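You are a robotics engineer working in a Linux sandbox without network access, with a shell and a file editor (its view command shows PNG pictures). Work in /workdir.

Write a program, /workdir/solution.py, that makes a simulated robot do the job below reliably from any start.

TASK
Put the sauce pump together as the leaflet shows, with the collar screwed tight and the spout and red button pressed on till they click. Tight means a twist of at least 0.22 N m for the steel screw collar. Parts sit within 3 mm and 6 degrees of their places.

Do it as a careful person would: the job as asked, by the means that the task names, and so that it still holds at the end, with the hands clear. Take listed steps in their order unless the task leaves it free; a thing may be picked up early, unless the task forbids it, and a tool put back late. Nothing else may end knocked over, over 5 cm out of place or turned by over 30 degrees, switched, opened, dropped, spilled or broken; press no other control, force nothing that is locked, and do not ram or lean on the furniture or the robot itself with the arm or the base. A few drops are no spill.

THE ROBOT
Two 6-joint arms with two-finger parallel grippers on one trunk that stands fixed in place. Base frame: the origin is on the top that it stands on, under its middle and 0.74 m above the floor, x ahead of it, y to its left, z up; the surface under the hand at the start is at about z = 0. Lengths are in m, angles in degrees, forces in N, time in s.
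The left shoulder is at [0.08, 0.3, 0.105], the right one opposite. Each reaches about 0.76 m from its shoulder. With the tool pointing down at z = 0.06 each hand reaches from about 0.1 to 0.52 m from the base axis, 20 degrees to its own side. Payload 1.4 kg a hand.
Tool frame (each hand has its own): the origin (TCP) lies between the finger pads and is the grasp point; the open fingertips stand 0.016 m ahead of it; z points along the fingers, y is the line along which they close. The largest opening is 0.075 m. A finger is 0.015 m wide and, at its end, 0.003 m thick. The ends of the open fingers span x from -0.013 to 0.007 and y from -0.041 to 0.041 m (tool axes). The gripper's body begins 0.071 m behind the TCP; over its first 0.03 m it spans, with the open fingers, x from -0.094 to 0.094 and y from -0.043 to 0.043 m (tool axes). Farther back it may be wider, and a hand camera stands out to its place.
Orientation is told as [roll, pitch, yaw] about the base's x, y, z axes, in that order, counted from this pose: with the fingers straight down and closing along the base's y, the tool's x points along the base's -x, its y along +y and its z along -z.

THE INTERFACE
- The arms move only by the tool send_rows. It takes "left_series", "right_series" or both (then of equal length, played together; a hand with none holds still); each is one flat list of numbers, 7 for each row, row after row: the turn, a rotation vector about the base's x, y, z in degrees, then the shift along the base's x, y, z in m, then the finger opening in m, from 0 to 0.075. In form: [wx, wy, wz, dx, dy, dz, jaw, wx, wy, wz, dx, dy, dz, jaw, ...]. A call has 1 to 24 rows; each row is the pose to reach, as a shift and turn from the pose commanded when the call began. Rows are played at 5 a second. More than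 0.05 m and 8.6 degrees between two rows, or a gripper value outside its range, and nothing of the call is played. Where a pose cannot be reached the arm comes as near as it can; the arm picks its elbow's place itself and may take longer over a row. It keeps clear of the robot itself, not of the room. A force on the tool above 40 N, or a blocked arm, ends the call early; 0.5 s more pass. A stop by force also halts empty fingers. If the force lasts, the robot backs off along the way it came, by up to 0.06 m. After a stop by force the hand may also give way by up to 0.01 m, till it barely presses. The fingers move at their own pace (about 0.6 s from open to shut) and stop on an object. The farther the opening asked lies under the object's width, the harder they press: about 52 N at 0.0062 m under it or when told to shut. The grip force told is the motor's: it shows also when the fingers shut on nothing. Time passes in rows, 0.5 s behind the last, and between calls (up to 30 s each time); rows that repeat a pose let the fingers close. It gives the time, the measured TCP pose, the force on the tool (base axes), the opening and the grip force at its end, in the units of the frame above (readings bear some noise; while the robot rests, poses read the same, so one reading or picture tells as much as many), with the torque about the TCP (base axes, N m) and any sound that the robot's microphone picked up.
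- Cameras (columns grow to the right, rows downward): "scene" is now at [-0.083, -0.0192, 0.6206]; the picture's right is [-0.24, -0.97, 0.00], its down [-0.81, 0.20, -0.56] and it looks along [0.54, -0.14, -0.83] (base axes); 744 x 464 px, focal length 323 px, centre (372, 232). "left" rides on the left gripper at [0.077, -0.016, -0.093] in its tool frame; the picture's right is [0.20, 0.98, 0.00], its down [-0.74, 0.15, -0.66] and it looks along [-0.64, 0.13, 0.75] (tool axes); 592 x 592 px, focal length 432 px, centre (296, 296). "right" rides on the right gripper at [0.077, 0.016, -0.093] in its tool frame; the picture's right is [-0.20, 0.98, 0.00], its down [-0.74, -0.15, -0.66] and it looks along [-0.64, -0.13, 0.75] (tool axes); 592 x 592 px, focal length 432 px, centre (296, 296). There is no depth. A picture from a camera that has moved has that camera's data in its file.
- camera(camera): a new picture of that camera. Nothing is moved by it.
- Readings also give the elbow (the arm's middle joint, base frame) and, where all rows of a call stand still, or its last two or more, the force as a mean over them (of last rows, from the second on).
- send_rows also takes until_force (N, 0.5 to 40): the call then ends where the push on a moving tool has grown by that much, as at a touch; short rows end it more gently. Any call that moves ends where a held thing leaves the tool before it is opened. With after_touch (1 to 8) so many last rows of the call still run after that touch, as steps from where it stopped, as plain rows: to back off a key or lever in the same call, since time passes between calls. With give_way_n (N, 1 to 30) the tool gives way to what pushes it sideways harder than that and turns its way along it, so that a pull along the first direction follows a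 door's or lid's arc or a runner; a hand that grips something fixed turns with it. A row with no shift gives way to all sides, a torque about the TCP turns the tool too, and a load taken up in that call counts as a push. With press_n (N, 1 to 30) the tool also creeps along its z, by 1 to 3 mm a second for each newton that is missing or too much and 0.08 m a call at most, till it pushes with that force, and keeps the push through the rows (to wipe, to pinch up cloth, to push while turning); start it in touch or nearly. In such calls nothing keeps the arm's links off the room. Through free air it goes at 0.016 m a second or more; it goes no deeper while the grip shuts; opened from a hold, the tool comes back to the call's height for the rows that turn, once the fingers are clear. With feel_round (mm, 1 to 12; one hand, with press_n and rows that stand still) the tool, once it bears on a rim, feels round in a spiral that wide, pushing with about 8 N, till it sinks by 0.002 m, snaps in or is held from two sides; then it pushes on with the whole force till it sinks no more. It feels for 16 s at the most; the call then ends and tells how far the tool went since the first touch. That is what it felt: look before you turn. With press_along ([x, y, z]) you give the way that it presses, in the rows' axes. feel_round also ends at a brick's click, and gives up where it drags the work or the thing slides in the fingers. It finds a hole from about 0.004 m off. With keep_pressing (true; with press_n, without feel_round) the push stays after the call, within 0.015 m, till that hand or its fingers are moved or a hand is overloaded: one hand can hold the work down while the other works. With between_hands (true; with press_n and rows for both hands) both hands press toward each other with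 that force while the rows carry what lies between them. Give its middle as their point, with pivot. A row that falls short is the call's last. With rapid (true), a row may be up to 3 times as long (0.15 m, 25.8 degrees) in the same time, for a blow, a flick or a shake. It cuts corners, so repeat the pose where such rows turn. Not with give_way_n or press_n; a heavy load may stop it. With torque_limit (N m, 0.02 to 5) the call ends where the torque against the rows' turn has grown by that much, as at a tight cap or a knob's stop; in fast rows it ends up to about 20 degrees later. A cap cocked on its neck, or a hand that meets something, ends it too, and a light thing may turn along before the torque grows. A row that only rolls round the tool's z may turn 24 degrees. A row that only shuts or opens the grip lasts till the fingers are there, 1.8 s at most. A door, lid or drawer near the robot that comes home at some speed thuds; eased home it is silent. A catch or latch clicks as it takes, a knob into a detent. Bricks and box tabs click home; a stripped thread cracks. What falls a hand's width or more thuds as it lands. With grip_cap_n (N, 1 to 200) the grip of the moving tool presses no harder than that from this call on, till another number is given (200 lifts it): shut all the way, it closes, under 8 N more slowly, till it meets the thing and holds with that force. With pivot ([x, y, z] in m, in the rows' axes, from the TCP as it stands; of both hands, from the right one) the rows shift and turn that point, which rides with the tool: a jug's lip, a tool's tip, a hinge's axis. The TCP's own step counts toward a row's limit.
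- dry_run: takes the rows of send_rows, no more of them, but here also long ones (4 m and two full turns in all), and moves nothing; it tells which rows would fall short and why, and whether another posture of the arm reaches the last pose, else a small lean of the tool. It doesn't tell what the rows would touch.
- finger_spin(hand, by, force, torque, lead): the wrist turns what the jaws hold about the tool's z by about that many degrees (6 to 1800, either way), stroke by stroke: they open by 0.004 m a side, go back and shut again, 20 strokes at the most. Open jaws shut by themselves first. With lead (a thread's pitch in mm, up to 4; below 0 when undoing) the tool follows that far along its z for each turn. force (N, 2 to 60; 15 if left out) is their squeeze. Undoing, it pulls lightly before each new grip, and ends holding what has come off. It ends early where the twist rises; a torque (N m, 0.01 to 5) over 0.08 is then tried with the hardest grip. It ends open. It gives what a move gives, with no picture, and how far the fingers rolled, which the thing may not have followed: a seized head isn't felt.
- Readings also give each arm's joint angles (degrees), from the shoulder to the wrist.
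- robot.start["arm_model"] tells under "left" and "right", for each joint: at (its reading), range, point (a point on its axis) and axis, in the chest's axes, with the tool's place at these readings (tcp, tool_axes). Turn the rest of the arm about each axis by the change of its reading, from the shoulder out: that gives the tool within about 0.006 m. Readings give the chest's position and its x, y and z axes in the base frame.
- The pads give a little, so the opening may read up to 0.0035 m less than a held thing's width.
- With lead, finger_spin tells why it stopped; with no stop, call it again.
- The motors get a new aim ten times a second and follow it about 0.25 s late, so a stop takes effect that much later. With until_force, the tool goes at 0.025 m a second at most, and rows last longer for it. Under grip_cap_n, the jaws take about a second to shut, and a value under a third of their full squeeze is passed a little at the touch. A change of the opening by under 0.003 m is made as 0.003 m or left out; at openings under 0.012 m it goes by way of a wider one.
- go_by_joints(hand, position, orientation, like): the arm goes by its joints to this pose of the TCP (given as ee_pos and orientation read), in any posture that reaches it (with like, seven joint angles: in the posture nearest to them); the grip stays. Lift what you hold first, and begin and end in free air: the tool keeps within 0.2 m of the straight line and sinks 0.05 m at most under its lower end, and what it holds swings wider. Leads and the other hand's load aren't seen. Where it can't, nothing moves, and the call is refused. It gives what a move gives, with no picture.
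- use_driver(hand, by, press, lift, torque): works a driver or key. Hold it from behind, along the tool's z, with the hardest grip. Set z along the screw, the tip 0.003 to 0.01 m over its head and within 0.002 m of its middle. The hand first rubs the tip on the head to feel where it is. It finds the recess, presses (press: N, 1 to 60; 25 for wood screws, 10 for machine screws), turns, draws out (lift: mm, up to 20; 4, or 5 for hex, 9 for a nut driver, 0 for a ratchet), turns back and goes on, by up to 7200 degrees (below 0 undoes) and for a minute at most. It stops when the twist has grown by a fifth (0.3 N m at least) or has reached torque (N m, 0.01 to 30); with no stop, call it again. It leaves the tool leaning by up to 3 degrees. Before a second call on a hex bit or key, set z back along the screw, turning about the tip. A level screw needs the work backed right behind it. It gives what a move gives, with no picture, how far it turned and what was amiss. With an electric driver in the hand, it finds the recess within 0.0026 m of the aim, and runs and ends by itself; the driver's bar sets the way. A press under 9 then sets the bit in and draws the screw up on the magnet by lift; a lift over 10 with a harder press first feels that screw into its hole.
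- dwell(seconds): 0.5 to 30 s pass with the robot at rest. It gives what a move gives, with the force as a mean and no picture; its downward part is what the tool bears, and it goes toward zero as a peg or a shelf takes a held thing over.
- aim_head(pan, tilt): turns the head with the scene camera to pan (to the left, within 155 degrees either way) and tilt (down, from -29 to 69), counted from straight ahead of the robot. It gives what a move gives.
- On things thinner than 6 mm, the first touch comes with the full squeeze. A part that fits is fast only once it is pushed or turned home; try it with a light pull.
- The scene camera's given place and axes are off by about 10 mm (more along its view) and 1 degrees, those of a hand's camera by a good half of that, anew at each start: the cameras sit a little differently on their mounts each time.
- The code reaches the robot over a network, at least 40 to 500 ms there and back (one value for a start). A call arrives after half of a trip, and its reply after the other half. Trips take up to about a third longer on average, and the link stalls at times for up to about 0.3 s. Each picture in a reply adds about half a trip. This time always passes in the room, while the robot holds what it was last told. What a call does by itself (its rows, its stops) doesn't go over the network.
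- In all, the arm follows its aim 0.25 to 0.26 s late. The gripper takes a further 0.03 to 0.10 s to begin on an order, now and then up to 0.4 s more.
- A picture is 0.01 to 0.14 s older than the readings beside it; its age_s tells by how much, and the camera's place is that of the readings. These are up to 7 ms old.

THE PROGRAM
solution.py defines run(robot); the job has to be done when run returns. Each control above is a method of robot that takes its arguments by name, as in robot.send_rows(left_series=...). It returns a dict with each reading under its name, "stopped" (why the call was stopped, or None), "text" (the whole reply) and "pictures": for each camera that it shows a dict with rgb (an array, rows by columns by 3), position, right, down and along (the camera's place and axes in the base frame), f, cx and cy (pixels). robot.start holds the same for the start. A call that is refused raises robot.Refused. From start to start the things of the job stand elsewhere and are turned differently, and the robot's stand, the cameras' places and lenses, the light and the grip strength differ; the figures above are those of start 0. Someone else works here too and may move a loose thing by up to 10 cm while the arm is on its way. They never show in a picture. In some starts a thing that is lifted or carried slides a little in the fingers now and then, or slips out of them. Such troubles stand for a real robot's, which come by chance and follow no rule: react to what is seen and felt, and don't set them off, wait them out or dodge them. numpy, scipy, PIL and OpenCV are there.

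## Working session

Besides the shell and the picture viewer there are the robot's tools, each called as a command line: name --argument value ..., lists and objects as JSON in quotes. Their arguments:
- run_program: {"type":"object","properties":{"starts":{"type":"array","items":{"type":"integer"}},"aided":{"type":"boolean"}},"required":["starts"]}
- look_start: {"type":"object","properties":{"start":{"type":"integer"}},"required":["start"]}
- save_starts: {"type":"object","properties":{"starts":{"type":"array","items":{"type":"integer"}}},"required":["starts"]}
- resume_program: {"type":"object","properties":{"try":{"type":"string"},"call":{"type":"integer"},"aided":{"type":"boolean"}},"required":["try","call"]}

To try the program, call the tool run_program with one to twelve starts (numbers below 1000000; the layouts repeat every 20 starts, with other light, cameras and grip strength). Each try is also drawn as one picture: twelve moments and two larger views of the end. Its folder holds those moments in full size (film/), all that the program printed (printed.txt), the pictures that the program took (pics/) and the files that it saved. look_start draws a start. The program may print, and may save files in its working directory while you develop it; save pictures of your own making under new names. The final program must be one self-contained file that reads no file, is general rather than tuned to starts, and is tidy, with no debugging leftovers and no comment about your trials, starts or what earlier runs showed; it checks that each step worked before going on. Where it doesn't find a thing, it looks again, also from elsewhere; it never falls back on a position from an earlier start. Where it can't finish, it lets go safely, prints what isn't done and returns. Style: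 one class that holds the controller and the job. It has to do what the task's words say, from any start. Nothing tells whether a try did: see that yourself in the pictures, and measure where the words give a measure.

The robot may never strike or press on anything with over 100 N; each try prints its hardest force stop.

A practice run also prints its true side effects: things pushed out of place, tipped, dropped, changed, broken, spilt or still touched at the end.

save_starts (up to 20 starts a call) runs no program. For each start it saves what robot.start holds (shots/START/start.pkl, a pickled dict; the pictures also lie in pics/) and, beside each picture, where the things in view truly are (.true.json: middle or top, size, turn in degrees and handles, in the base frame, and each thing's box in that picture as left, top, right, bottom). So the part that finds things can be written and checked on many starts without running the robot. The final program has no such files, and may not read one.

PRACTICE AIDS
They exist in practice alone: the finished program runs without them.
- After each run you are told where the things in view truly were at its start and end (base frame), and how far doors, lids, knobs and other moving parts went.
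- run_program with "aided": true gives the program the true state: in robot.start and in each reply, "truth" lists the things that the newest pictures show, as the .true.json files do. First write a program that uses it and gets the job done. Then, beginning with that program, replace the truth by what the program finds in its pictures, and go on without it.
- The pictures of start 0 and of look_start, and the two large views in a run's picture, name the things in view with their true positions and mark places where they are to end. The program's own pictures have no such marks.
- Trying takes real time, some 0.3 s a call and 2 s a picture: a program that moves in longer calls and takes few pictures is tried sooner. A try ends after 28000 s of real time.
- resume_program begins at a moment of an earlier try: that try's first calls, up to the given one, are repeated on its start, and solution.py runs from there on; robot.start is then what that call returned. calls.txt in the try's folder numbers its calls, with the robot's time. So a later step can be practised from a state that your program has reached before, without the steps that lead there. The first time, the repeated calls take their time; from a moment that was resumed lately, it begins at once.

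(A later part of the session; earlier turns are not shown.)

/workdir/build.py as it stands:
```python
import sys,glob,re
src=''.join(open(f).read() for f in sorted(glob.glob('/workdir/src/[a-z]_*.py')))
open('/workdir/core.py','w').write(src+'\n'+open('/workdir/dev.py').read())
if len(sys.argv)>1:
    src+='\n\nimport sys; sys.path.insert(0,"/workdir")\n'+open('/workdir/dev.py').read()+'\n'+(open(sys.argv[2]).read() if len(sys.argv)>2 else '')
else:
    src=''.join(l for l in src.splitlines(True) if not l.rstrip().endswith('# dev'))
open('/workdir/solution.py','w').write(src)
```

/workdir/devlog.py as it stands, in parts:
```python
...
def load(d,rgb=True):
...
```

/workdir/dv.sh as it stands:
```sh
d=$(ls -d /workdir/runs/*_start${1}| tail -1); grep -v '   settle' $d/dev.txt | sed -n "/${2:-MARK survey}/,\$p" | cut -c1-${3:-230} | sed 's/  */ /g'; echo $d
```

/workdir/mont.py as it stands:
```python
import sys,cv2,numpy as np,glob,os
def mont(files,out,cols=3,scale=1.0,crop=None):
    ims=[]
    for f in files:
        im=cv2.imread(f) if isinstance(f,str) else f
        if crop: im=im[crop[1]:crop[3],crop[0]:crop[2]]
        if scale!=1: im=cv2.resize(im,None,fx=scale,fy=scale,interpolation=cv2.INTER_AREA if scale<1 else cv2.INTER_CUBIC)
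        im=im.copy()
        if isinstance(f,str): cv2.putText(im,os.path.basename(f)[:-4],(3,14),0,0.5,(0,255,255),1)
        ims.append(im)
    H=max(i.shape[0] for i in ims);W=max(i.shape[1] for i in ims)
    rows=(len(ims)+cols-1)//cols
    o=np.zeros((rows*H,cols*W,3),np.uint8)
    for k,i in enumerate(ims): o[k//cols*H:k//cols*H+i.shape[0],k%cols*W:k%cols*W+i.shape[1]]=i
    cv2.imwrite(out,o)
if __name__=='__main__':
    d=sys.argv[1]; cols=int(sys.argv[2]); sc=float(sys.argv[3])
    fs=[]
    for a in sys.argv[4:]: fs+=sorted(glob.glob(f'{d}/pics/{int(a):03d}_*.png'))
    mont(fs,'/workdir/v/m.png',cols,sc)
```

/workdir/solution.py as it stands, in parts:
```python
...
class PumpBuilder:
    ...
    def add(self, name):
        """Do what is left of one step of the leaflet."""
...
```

```bash
cd /workdir; export OMP_NUM_THREADS=1 OPENBLAS_NUM_THREADS=1; cat > t8.py <<'E'
import glob,re,pickle,numpy as np
from core import *
from devlog import load
for d in sorted(glob.glob('runs/0[34]*_start*')):
    try: L=open(d+'/dev.txt').read().split('\n')
    except: continue
    last=None; log=None
    for l in L:
        m=re.match(r'\[(\d+) (\d+)s\] shut tcp \[([^\]]*)\]',l)
        if m: last=m
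        m=re.match(r'\[(\d+) (\d+)s\] TROUBLE (\w+) .*slipped out of the (\w+)',l)
        if m and last:
            log=log or load(d,False); k=int(m.group(1)); e=[x for x in log if x[0]==k]
            if not e: continue
            r=e[0][3]; p=np.array(r[m.group(4)+'_ee_pos'])*1000
            after=None
            for x in log:
                if x[0]>k and x[1]=='camera':
                    t=[t for t in x[3].get('truth',[]) if t['name'].split()[-1]==m.group(3)]
                    j=[t for t in x[3].get('truth',[]) if t['name'].split()[-1]=='jar']
                    if t: after=t[0]; break
            print(d[5:],m.group(3),'dt %.1f'%(r['t']-float(last.group(2))),'at',p.round(),'jar dist',j and round(norm(p[:2]-1000*np.array(j[0]['centre'][:2]))),'->',after and (after['centre'],after['tilt']))
E
python3 t8.py
```

```text
031_start1 collar dt 1.8 at [ 274. -253.   68.] jar dist 138 -> ([0.279, -0.26, 0.025], 0)
031_start5 lid dt 3.3 at [401. 179. 187.] jar dist 198 -> ([0.411, 0.172, 0.029], 0)
031_start5 lid dt 4.6 at [376. 137. 214.] jar dist 150 -> ([0.405, 0.188, 0.029], 0)
031_start5 collar dt 2.0 at [ 360. -236.   55.] jar dist 268 -> ([0.364, -0.238, 0.025], 0)
034_start3 lid dt 3.8 at [305. 138. 159.] jar dist 162 -> ([0.338, 0.117, 0.029], 0)
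034_start3 collar dt 1.9 at [ 371. -293.   67.] jar dist 293 -> ([0.371, -0.293, 0.025], 0)
034_start7 lid dt 6.4 at [ 372. -250.  308.] jar dist 415 -> ([0.4, -0.211, 0.029], 0)
034_start7 piston dt 17.1 at [416. -71. 278.] jar dist 282 -> ([0.347, -0.15, 0.022], 95)
034_start8 ball dt 1.3 at [220.  98.  52.] jar dist 247 -> ([0.161, -0.578, 0.008], 131)
037_start100 spring dt 4.6 at [345.  20. 142.] jar dist 139 -> ([0.366, -0.005, 0.024], 90)
037_start108 lid dt 3.7 at [326.  73. 173.] jar dist 186 -> ([0.336, 0.079, 0.029], 0)
038_start109 spring dt 1.7 at [193. 192.  44.] jar dist 332 -> ([0.178, 0.193, 0.012], 90)
038_start109 piston dt 3.2 at [412.  12. 193.] jar dist 194 -> ([0.378, 0.041, 0.022], 95)
038_start111 barrel dt 2.2 at [344. 168. 145.] jar dist 115 -> ([0.348, 0.164, 0.065], 0)
038_start115 lid dt 3.9 at [374. 214. 208.] jar dist 269 -> ([0.386, 0.232, 0.029], 0)
038_start115 collar dt 1.5 at [ 285. -159.   48.] jar dist 141 -> ([0.289, -0.155, 0.025], 0)
038_start115 collar dt 1.9 at [ 291. -164.   51.] jar dist 147 -> ([0.289, -0.156, 0.025], 0)
038_start115 spout dt 3.5 at [ 348. -175.  148.] jar dist 181 -> ([0.358, -0.278, 0.023], 90)
038_start115 spout dt 1.0 at [ 337. -285.   47.] jar dist 274 -> ([0.357, -0.274, 0.023], 90)
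038_start127 spring dt 4.2 at [331. 163.  66.] jar dist 279 -> ([0.316, 0.16, 0.024], 90)
038_start127 collar dt 1.9 at [ 368. -348.   49.] jar dist 248 -> ([0.37, -0.351, 0.025], 0)
042_start157 collar dt 2.1 at [ 373. -292.   55.] jar dist 307 -> ([0.377, -0.284, 0.025], 0)
043_start155 lid dt 5.8 at [255. -14. 172.] jar dist 11 -> None
045_start163 spout dt 2.7 at [ 257. -298.   96.] jar dist 277 -> ([0.232, -0.303, 0.029], 0)
046_start176 collar dt 3.6 at [ 400. -296.  139.] jar dist 229 -> ([0.389, -0.338, 0.025], 0)
046_start177 barrel dt 3.7 at [379. 212. 193.] jar dist 239 -> ([0.346, 0.204, 0.029], 88)
```

```bash
cd /workdir; tail -5 runs/043_start155/dev.txt | cut -c1-200; tail -5 runs/043_start155/calls.txt; ls runs/043_start155 runs/043_start155/film; python3 - <<'E'
from mont import mont
import glob
mont(sorted(glob.glob('runs/043_start155/film/*'))[-3:],'v/m.png',3,0.7)
E
```

```text
[26 38s] take lid left 0.98 lean 25 False
[29 67s] seen 0.86 [-0.5  0.2  0. ] [ 0.4  0.  -0.1 -0.1 -0.4 -0.4  2.3  1.5  2. ]
[32 74s] shut tcp [359.4 225.4  42.9] F [0.6 0.  0.6] T [-7.  1. -3.] w 38.2 g 50 | 
[33 76s] STOPPED tcp [357.5 225.4  68.2] F [ 2.5 -0.1 -0.3] T [-2.  4. -5.] w 28.0 g 0 | stopped in row 4 (left hand): the held thing left the tool; the commanded pose is now the measured one
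[34 80s] TROUBLE lid the lid slipped out of the left hand 
30 70.7 s send_rows
31 72.0 s send_rows
32 73.9 s send_rows
33 75.6 s send_rows
34 79.8 s send_rows
runs/043_start155:
calls.txt
d_026_survey.jpg
d_026_survey.pkl
dev.txt
film
film.png
log.pkl
pics
printed.txt
solution.py
st_jar.pkl
st_survey.pkl
st_trouble_34.pkl

runs/043_start155/film:
00_0s.png
01_6s.png
02_12s.png
03_17s.png
04_24s.png
05_29s.png
06_38s.png
07_67s.png
08_67s.png
09_74s.png
10_80s.png
11_80s.png
```

View /workdir/v/m.png

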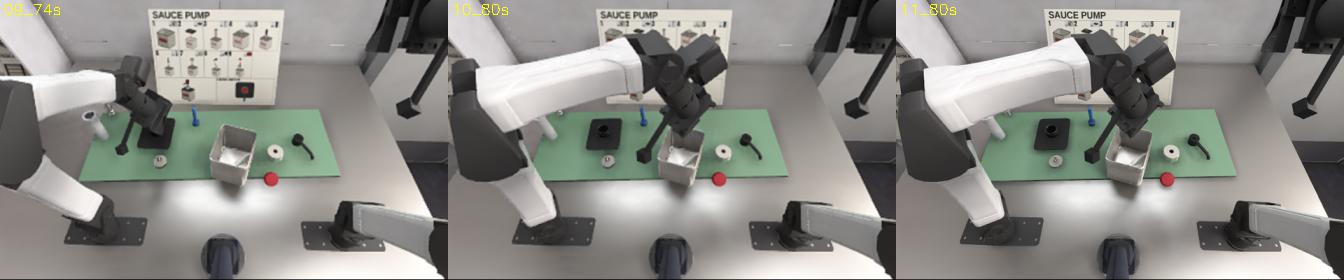

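```bash
cd /workdir; export OMP_NUM_THREADS=1 OPENBLAS_NUM_THREADS=1; python3 - <<'E'
from devlog import load
for n,name,kw,r in load('runs/043_start155',False):
    if n==33: print(repr(r['stopped']))
import glob,collections,re
c=collections.Counter()
for d in glob.glob('runs/04[1256]_*'):
    for n,name,kw,r in load(d,False):
        if r.get('stopped'): c[re.sub(r'[\d.]+','N',r['stopped'])]+=1
        if r.get('heard'): c['heard '+r['heard']]+=1
        if 'out of reach' in r.get('text',''): c['oor']+=1
for k,v in c.most_common(): print(v,k)
E
python3 build.py; python3 -m pyflakes solution.py 2>&1 | head; awk 'length>120' solution.py | wc -l; awk 'length>130' solution.py | wc -l; awk '{print length}' solution.py | sort -n | tail -1; python3 - <<'E'
import ast,re,collections
s=open('/workdir/solution.py').read(); t=ast.parse(s)
words=collections.Counter(re.findall(r'\w+',re.sub(r'""".*?"""|#.*','',s)))
names=set()
for n in ast.walk(t):
    if isinstance(n,(ast.FunctionDef,ast.ClassDef)): names.add(n.name)
    if isinstance(n,ast.Name) and isinstance(n.ctx,ast.Store): names.add(n.id)
    if isinstance(n,ast.Attribute) and isinstance(n.ctx,ast.Store): names.add(n.attr)
    if isinstance(n,ast.alias): names.add(n.asname or n.name)
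print([n for n in names if words[n]<2])
for f in ast.walk(t):
    if isinstance(f,ast.FunctionDef):
        st={n.id for n in ast.walk(f) if isinstance(n,ast.Name) and isinstance(n.ctx,ast.Store)}|{a.arg for a in f.args.args}
        ld={n.id for n in ast.walk(f) if isinstance(n,ast.Name) and isinstance(n.ctx,ast.Load)}
        u=st-ld-{'_','self'}
        if u: print(f.name,u)
print('no docstring:',[f.name for f in ast.walk(t) if isinstance(f,ast.FunctionDef) and not ast.get_docstring(f)])
E
```

```text
'stopped in row 4 (left hand): the held thing left the tool; the commanded pose is now the measured one'
78 heard snap
30 heard thud
24 stopped in row N (left hand): the torque grew by the amount asked; the commanded pose is now the measured one
23 oor
19 stopped in row N (right hand): the torque grew by the amount asked; the commanded pose is now the measured one
3 stopped in row N (right hand): the held thing left the tool; the commanded pose is now the measured one
1 stopped in row N (left hand): the force on the tool passed its limit at N N (the readings are from after the stop); the commanded pose is now the measured one
1 stopped in row N (left hand): the held thing left the tool; the commanded pose is now the measured one
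python3.13: No module named pyflakes
49
6
141
['__init__']
play {'aim'}
no docstring: ['unit', 'turned', 'turn_of', 'vector_of', 'bearing', 'slant', 'wrapped', 'ramp', 'arm_foot', 'beads', 'by_nozzle', 'end_over_end', 'middle', 'within', 'without', 'at_height', 'size', 'lowest', 'told_pose', 'blur', 'disc', 'slopes', 'sample', 'in_sight', 'tone', 'edge_image', 'suits', 'cover_beads', 'run', 'kept', '__init__', 'act', 'read_tool', 'joints', 'tool', 'look', 'residuals']
```

```bash
cd /workdir; export OMP_NUM_THREADS=1 OPENBLAS_NUM_THREADS=1; python3 - <<'E'
from devlog import load
import glob,collections,re
for d in sorted(glob.glob('runs/04[1256]_*')):
    L=open(d+'/dev.txt').read().split('\n')
    def ctx(n):
        prev=[l for l in L if l.startswith('[') and int(l[1:].split()[0])<n and ' take ' in l]
        return prev[-1].split()[3] if prev else '-'
    o=[]
    for n,name,kw,r in load(d,False):
        if 'out of reach' in r.get('text',''): o.append(f"oor {n} {ctx(n)} "+[l for l in r['text'].split('\n') if 'out of reach' in l][0][:110])
        if 'thud' in r.get('heard','') and ctx(n)!='ball': o.append(f"thud {n} {ctx(n)}")
    if o: print(d[5:],o[:3],len(o))
E
```

```text
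041_start147 ['oor 226 piston right hand out of reach, approached as far as the arm can: row 2 (row 2: joint 4 at its end (1 is at the shoul', 'oor 227 piston right hand out of reach, approached as far as the arm can: row 2 (row 2: joint 4 at its end (1 is at the shoul', 'oor 228 piston right hand out of reach, approached as far as the arm can: row 2 (row 2: joint 4 at its end (1 is at the shoul'] 23
042_start158 ['thud 180 spring'] 1
```

```bash
cd /workdir; sh dv.sh 147 'MARK spring' 150 | grep -v STOPPED | sed -n 1,22p; awk 'length>120 {print FILENAME": "FNR": "length}' solution.py | wc -l; grep -n '.\{121,\}' src/*.py | grep -v '# dev$' | cut -c1-175
```

```text
[210 351s] MARK spring wall 881 cpu 122 mem 618
[210 351s] take piston right 0.25 lean 95 False
[214 360s] find collar scene 0 False
[214 360s] seen 1.0 [0.5 0.5 0.2] [ 0.2 -0. 0. 0.1 0. -0.1 -0.9 -1.2 0.9]
[217 365s] shut tcp [474.2 -68.5 54. ] F [-0.6 -0.2 0.1] T [-1. -2. 1.] w 10.5 g 59 | 
[219 372s] watch left 0.93 -100.0 50.0 0.3 0.98
[223 376s] sight grip [ 0.8 -0.2 -2.3] [ 0.1 -0.5 -0. ] jar [-0.5 0.5] tool [ 0.6 -1.3 -1.3] [86 70 0 58 0 42] at [ -1. 4.4 165.8]
[232 387s] sight grip [-0. -0. -0.] [0. 0. 0.] jar [0.3 0.4] tool [-1. -0.3 -0. ] [92 60 30 55 30 42] at [ -7. 1. 149.9]
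[241 394s] sight grip [-0. -0. 0.1] [-0. -0.2 -0. ] jar [-0.3 1. ] tool [-0.2 -0.4 0.5] [92 67 42 61 42 44] at [ -5.2 -1.9 152.5]
[250 400s] sight grip [ 0.1 0. -0.1] [-0. -0. -0.] jar [-0.1 0.4] tool [ 0.6 -0.2 0.3] [93 62 53 53 53 42] at [ -5. -2.3 149.3]
[258 410s] lower [ -2.3 0.1 145.8][2.8 5.8] tcp [ 271.9 -116.2 220.4] F [ 2.5 -1.4 2.9] T [-55. 19. 0.] w 10.5 g 59 | right hand out of reach, 
[261 412s] sight grip [-0.1 0. 0. ] [-0. 0.3 -0. ] jar [ 0.3 -0. ] tool [-1.9 -0.9 -2.5] [82 85 0 48 0 41] at [ 5.2 -1.4 182. ]
[266 417s] sight grip [-0.1 -0. 0.2] [ 0. -0.2 0. ] jar [-0.3 0.4] tool [1.3 0.6 1.2] [87 77 40 61 40 44] at [ 1.3 -2.2 151.7]
[271 421s] sight grip [ 0.1 0. -0.2] [0. 0.2 0. ] jar [-0. -0.1] tool [-0.1 0.2 0.7] [89 80 49 58 49 42] at [ 2.9 -0.6 151.1]
[275 424s] sight grip [ 0. 0. -0.1] [-0. -0. -0.] jar [-0. -0.2] tool [-0.3 0.1 -0. ] [87 82 58 54 58 41] at [ 2.3 0.6 150.6]
[278 431s] lower [ 0.5 0.4 137.3][-0.2 0.2] tcp [ 277.1 -113.5 213.2] F [ 0.3 -0.6 0.4] T [-2. -2. 3.] w 10.5 g 58 | 
[279 433s] lower [ 0.3 1.3 119.2][-0.2 0.2] tcp [ 276.5 -114. 195.1] F [-0.2 0.2 -0.5] T [1. 4. 3.] w 10.5 g 59 | 
[283 436s] inspect piston 0.99 127.0 [ -0.5 1.2 117.6] 0.4 label 0.14
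[283 436s] MARK piston wall 1103 cpu 134 mem 618
[283 436s] take collar right 0.95 lean 35 False
[287 448s] seen 0.82 [0.5 1. 0. ] [-0.1 0.1 0.2 0.3 0.3 0.2 -1.4 0.1 -1.5]
[290 453s] shut tcp [ 298. -439.4 32.3] F [-0.8 0.5 0.2] T [5. 2. 1.] w 47.9 g 59 | 
49
src/a_geom.py:75:    return pose(first[:3, 3] + share[..., None] * (last - first)[:3, 3], spin(twist, share * norm(twist)) @ first[:3, :3])
src/a_geom.py:116:    """The tool's pose, and the two ends of the plinth, post, upper arm, forearm and wrist motor, from the arm's foot."""
src/a_geom.py:165:FINGER = np.array([[16, 6.3, -4.2, 0.3, 3.1], [8, 7.2, -10.6, 0, 3.9], [-3, 6.9, -20.4, 0.3, 6], [-15, 7.6, -31, 1, 8.1],
src/a_geom.py:203:    parts = [np.linspace(ends[..., 2 * k, :], ends[..., 2 * k + 1, :], count, axis=-2) for k, count in enumerate((7, 3, 8, 8, 3))]
src/b_vision.py:74:    """Near 1 where strong edges lie close together, as on the spring; where its direction is known, only those across it."""
src/b_vision.py:76:    strength = np.hypot(across, down) if view.coiling is None else np.abs(across * view.coiling[0] + down * view.coiling[1])
src/b_vision.py:149:            out[hit] |= (norm(np.maximum(np.abs(inside) - (piece.a, piece.b), 0), axis=2) < piece.radius - 0.0003).any(0)
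src/b_vision.py:221:    profile = sum(np.atleast_3d(sample(image, across + side * normals[:, None, ::-1] * (1, -1))) for side in (-1.5, 0, 1.5))
src/b_vision.py:297:            change = np.linalg.solve(slope.T @ (slope * weight[:, None]) + np.eye(len(spread)), slope.T @ (weight * offset) - state)
src/b_vision.py:319:    spots = np.vstack(cv2.findContours(np.uint8(fingers), cv2.RETR_LIST, cv2.CHAIN_APPROX_NONE)[0])[::3, 0].astype(float)
src/b_vision.py:346:    """The ways in which a thing may rest near a place: upright, lying, tipped over the board's edge, or even toppled."""
src/b_vision.py:355:        turns += [(spin(np.cross(Z, outward), tip) @ turn, 0) for turn in upright for tip in tips if name not in ("ball", "rest")]
src/c_motion.py:126:        """Joint readings, a step and a turn apart at the most, that take the tool along straight lines through these poses."""
src/c_motion.py:155:        """Bring the tool to a pose, and go on correcting till one of its points is near enough. Tells how far off it ends."""
src/d_see.py:38:                    cover_beads(view, carry(back @ frame, beads_here[:, :3]), np.minimum(beads_here[:, 3] + 0.003, 0.045))
src/d_see.py:123:        for index, place in enumerate(self.likely_places(name, view, count) if near is None else [carry(near, middle(name))]):
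src/d_see.py:124:            for attitude in attitudes(name, self.things["board"], place, np.degrees(2 * step / size(name)), self.failures > 0):
src/d_see.py:128:                kind = index, lowest(name, attitude) > 0.006, slant(attitude) // 12, slant(attitude) > 80 and bearing(attitude[:3, 2]) // 120
src/d_see.py:137:        return can_rest(name, frame, self.things) and all(norm(centre - place) > 0.02 for place in self.refuted.get(name, ()))
src/d_see.py:154:                results.append((count * (share - 0.35) * (1.1 if slant(frame) < 1 else 1) * (3 if name == "ball" else 1), frame))
src/d_see.py:206:            trials = np.vstack([best, self.chance.choice(best, count) + width * self.chance.normal(size=(count, len(spread)))])
src/d_see.py:209:                stacks = {name: np.broadcast_to(frames, (len(trials), 4, 4)) for name, frames in self.seen(view, steps).items()}
src/d_see.py:211:                score += sum(evidence(view, seen, name, stacks[name], softness * blurred_by) * (1 + 2 * (name in LANDMARKS))
src/d_see.py:222:            steps = self.estimate(views, names, (16, 12, 8, 5, 4), spreads, self.search(views, names, {hand: spread}, 14, 1500))
src/d_see.py:245:        self.fit(views, [*names, *self.built, *LANDMARKS], (6, 4, 3, 3, 2), spreads | {"pump": PUMP_SPREAD} | (more or {}))
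src/d_see.py:249:        """Find anew what the views don't show in its known place; the first is searched. Tells whether a thing moved."""
src/d_see.py:258:            if name in before and name not in self.built and self.missed(views[0], [name]) and not self.find(name, views):
src/d_see.py:260:        if "ball" in self.things.keys() - set(self.built) and norm((before["ball"] - before.get("rest", 0))[:2, 3]) < 0.008:
src/e_plan.py:9:        heels = [beads((-0.048, y, -0.042), (-0.078, y, -0.064), 3, 0.013) for y in np.array([1, -1]) * (opening / 2 + 0.01)]
src/e_plan.py:39:        steady = norm(forward(joints)[1][:, -2, :2], axis=1) - 0.04  # with its wrist over its foot the arm swings at random
src/e_plan.py:74:        for rise, shares in product([*rises, np.nan_to_num(above - ends)], sorted(product((0, 0.2, 0.5, 1), repeat=2), key=sum)):
src/e_plan.py:81:            bend = np.outer([*self.chance.integers(2, size=4), 0], self.chance.normal(size=6)) * self.chance.choice((3, 8, 20))
src/e_plan.py:107:        """Two tool poses from which to come to each of these holds on a part, along the fingers or from above, and their ease."""
src/e_plan.py:132:        return SimpleNamespace(merit=merits[best] * worth, hand=hand, start=start, hold=holds(name)[0][best], stopover=stopover)
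src/e_plan.py:158:            merits.append(self.best_grasp(name, self.grasps(name, things[name], dict.fromkeys(SIDE, holds(name)[1]))).merit)
src/e_plan.py:171:            for stopover in self.stopovers(name, WORK_PLACE if name == "jar" else (0.32, np.clip(frame[1, 3], -0.2, 0.2))):
src/e_plan.py:174:                there = [(hand, start, self.handling(hand, name, stopover @ holds(name)[0], merits)) for hand, start, merits in taking]
src/e_plan.py:179:                    option.merit = min(option.merit, self.best_grasp(name, self.grasps(name, stopover, seating), 0.7).merit)
src/e_plan.py:184:        """The best way to take a toppled part and set it down so far turned that it drops onto its foot, or else its side."""
src/e_plan.py:204:        """How to take a part. Where there is no good way, the hand dares nearer to its arm, which the robot guards itself."""
src/f_job.py:52:        if not (self.find_board(scene) and self.find("lid", [scene]) and self.find("jar", [scene]) and self.calibrate(scene, views)):
src/g_parts.py:60:        """Have the idle hand look at a spot from the side, clear of the other arm at these joint readings. Tells whether it can."""
src/g_parts.py:61:        azimuth, lean, far = np.array(list(product(np.arange(-120, 130, 10), range(30, 80, 10), (0.24, 0.27, 0.3, 0.34)))).T
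src/g_parts.py:85:            tools = tools[(ease * (1 - np.nan_to_num(np.abs(self.solve(hand, tools[:, 0])[:, 4:]).sum(-1)) / 500)).argmax()]
src/g_parts.py:140:        self.press(hand, self.line(hand, [self.tool(hand), *(self.aim(*aim) for aim in aims)], step), self.load.grip[:3, 3], force)
src/g_parts.py:155:        """Start the held part into or onto its base: tipped so that one edge leads, then pushed across and set upright."""
src/g_parts.py:166:            if name in SLENDER and inside < height < touch - 0.002:  # it may be only the joints' friction that holds it back
src/h_job.py:24:        astray = share > 0.5 and (abs(frame[2, 3] - PARTS[name].seat) > 0.0028 or slant(frame) > (2.5 if name == "lid" else 6))
src/h_job.py:68:        """See that the seated spout points to the label's side; where it doesn't, take it like this again and turn it."""
```

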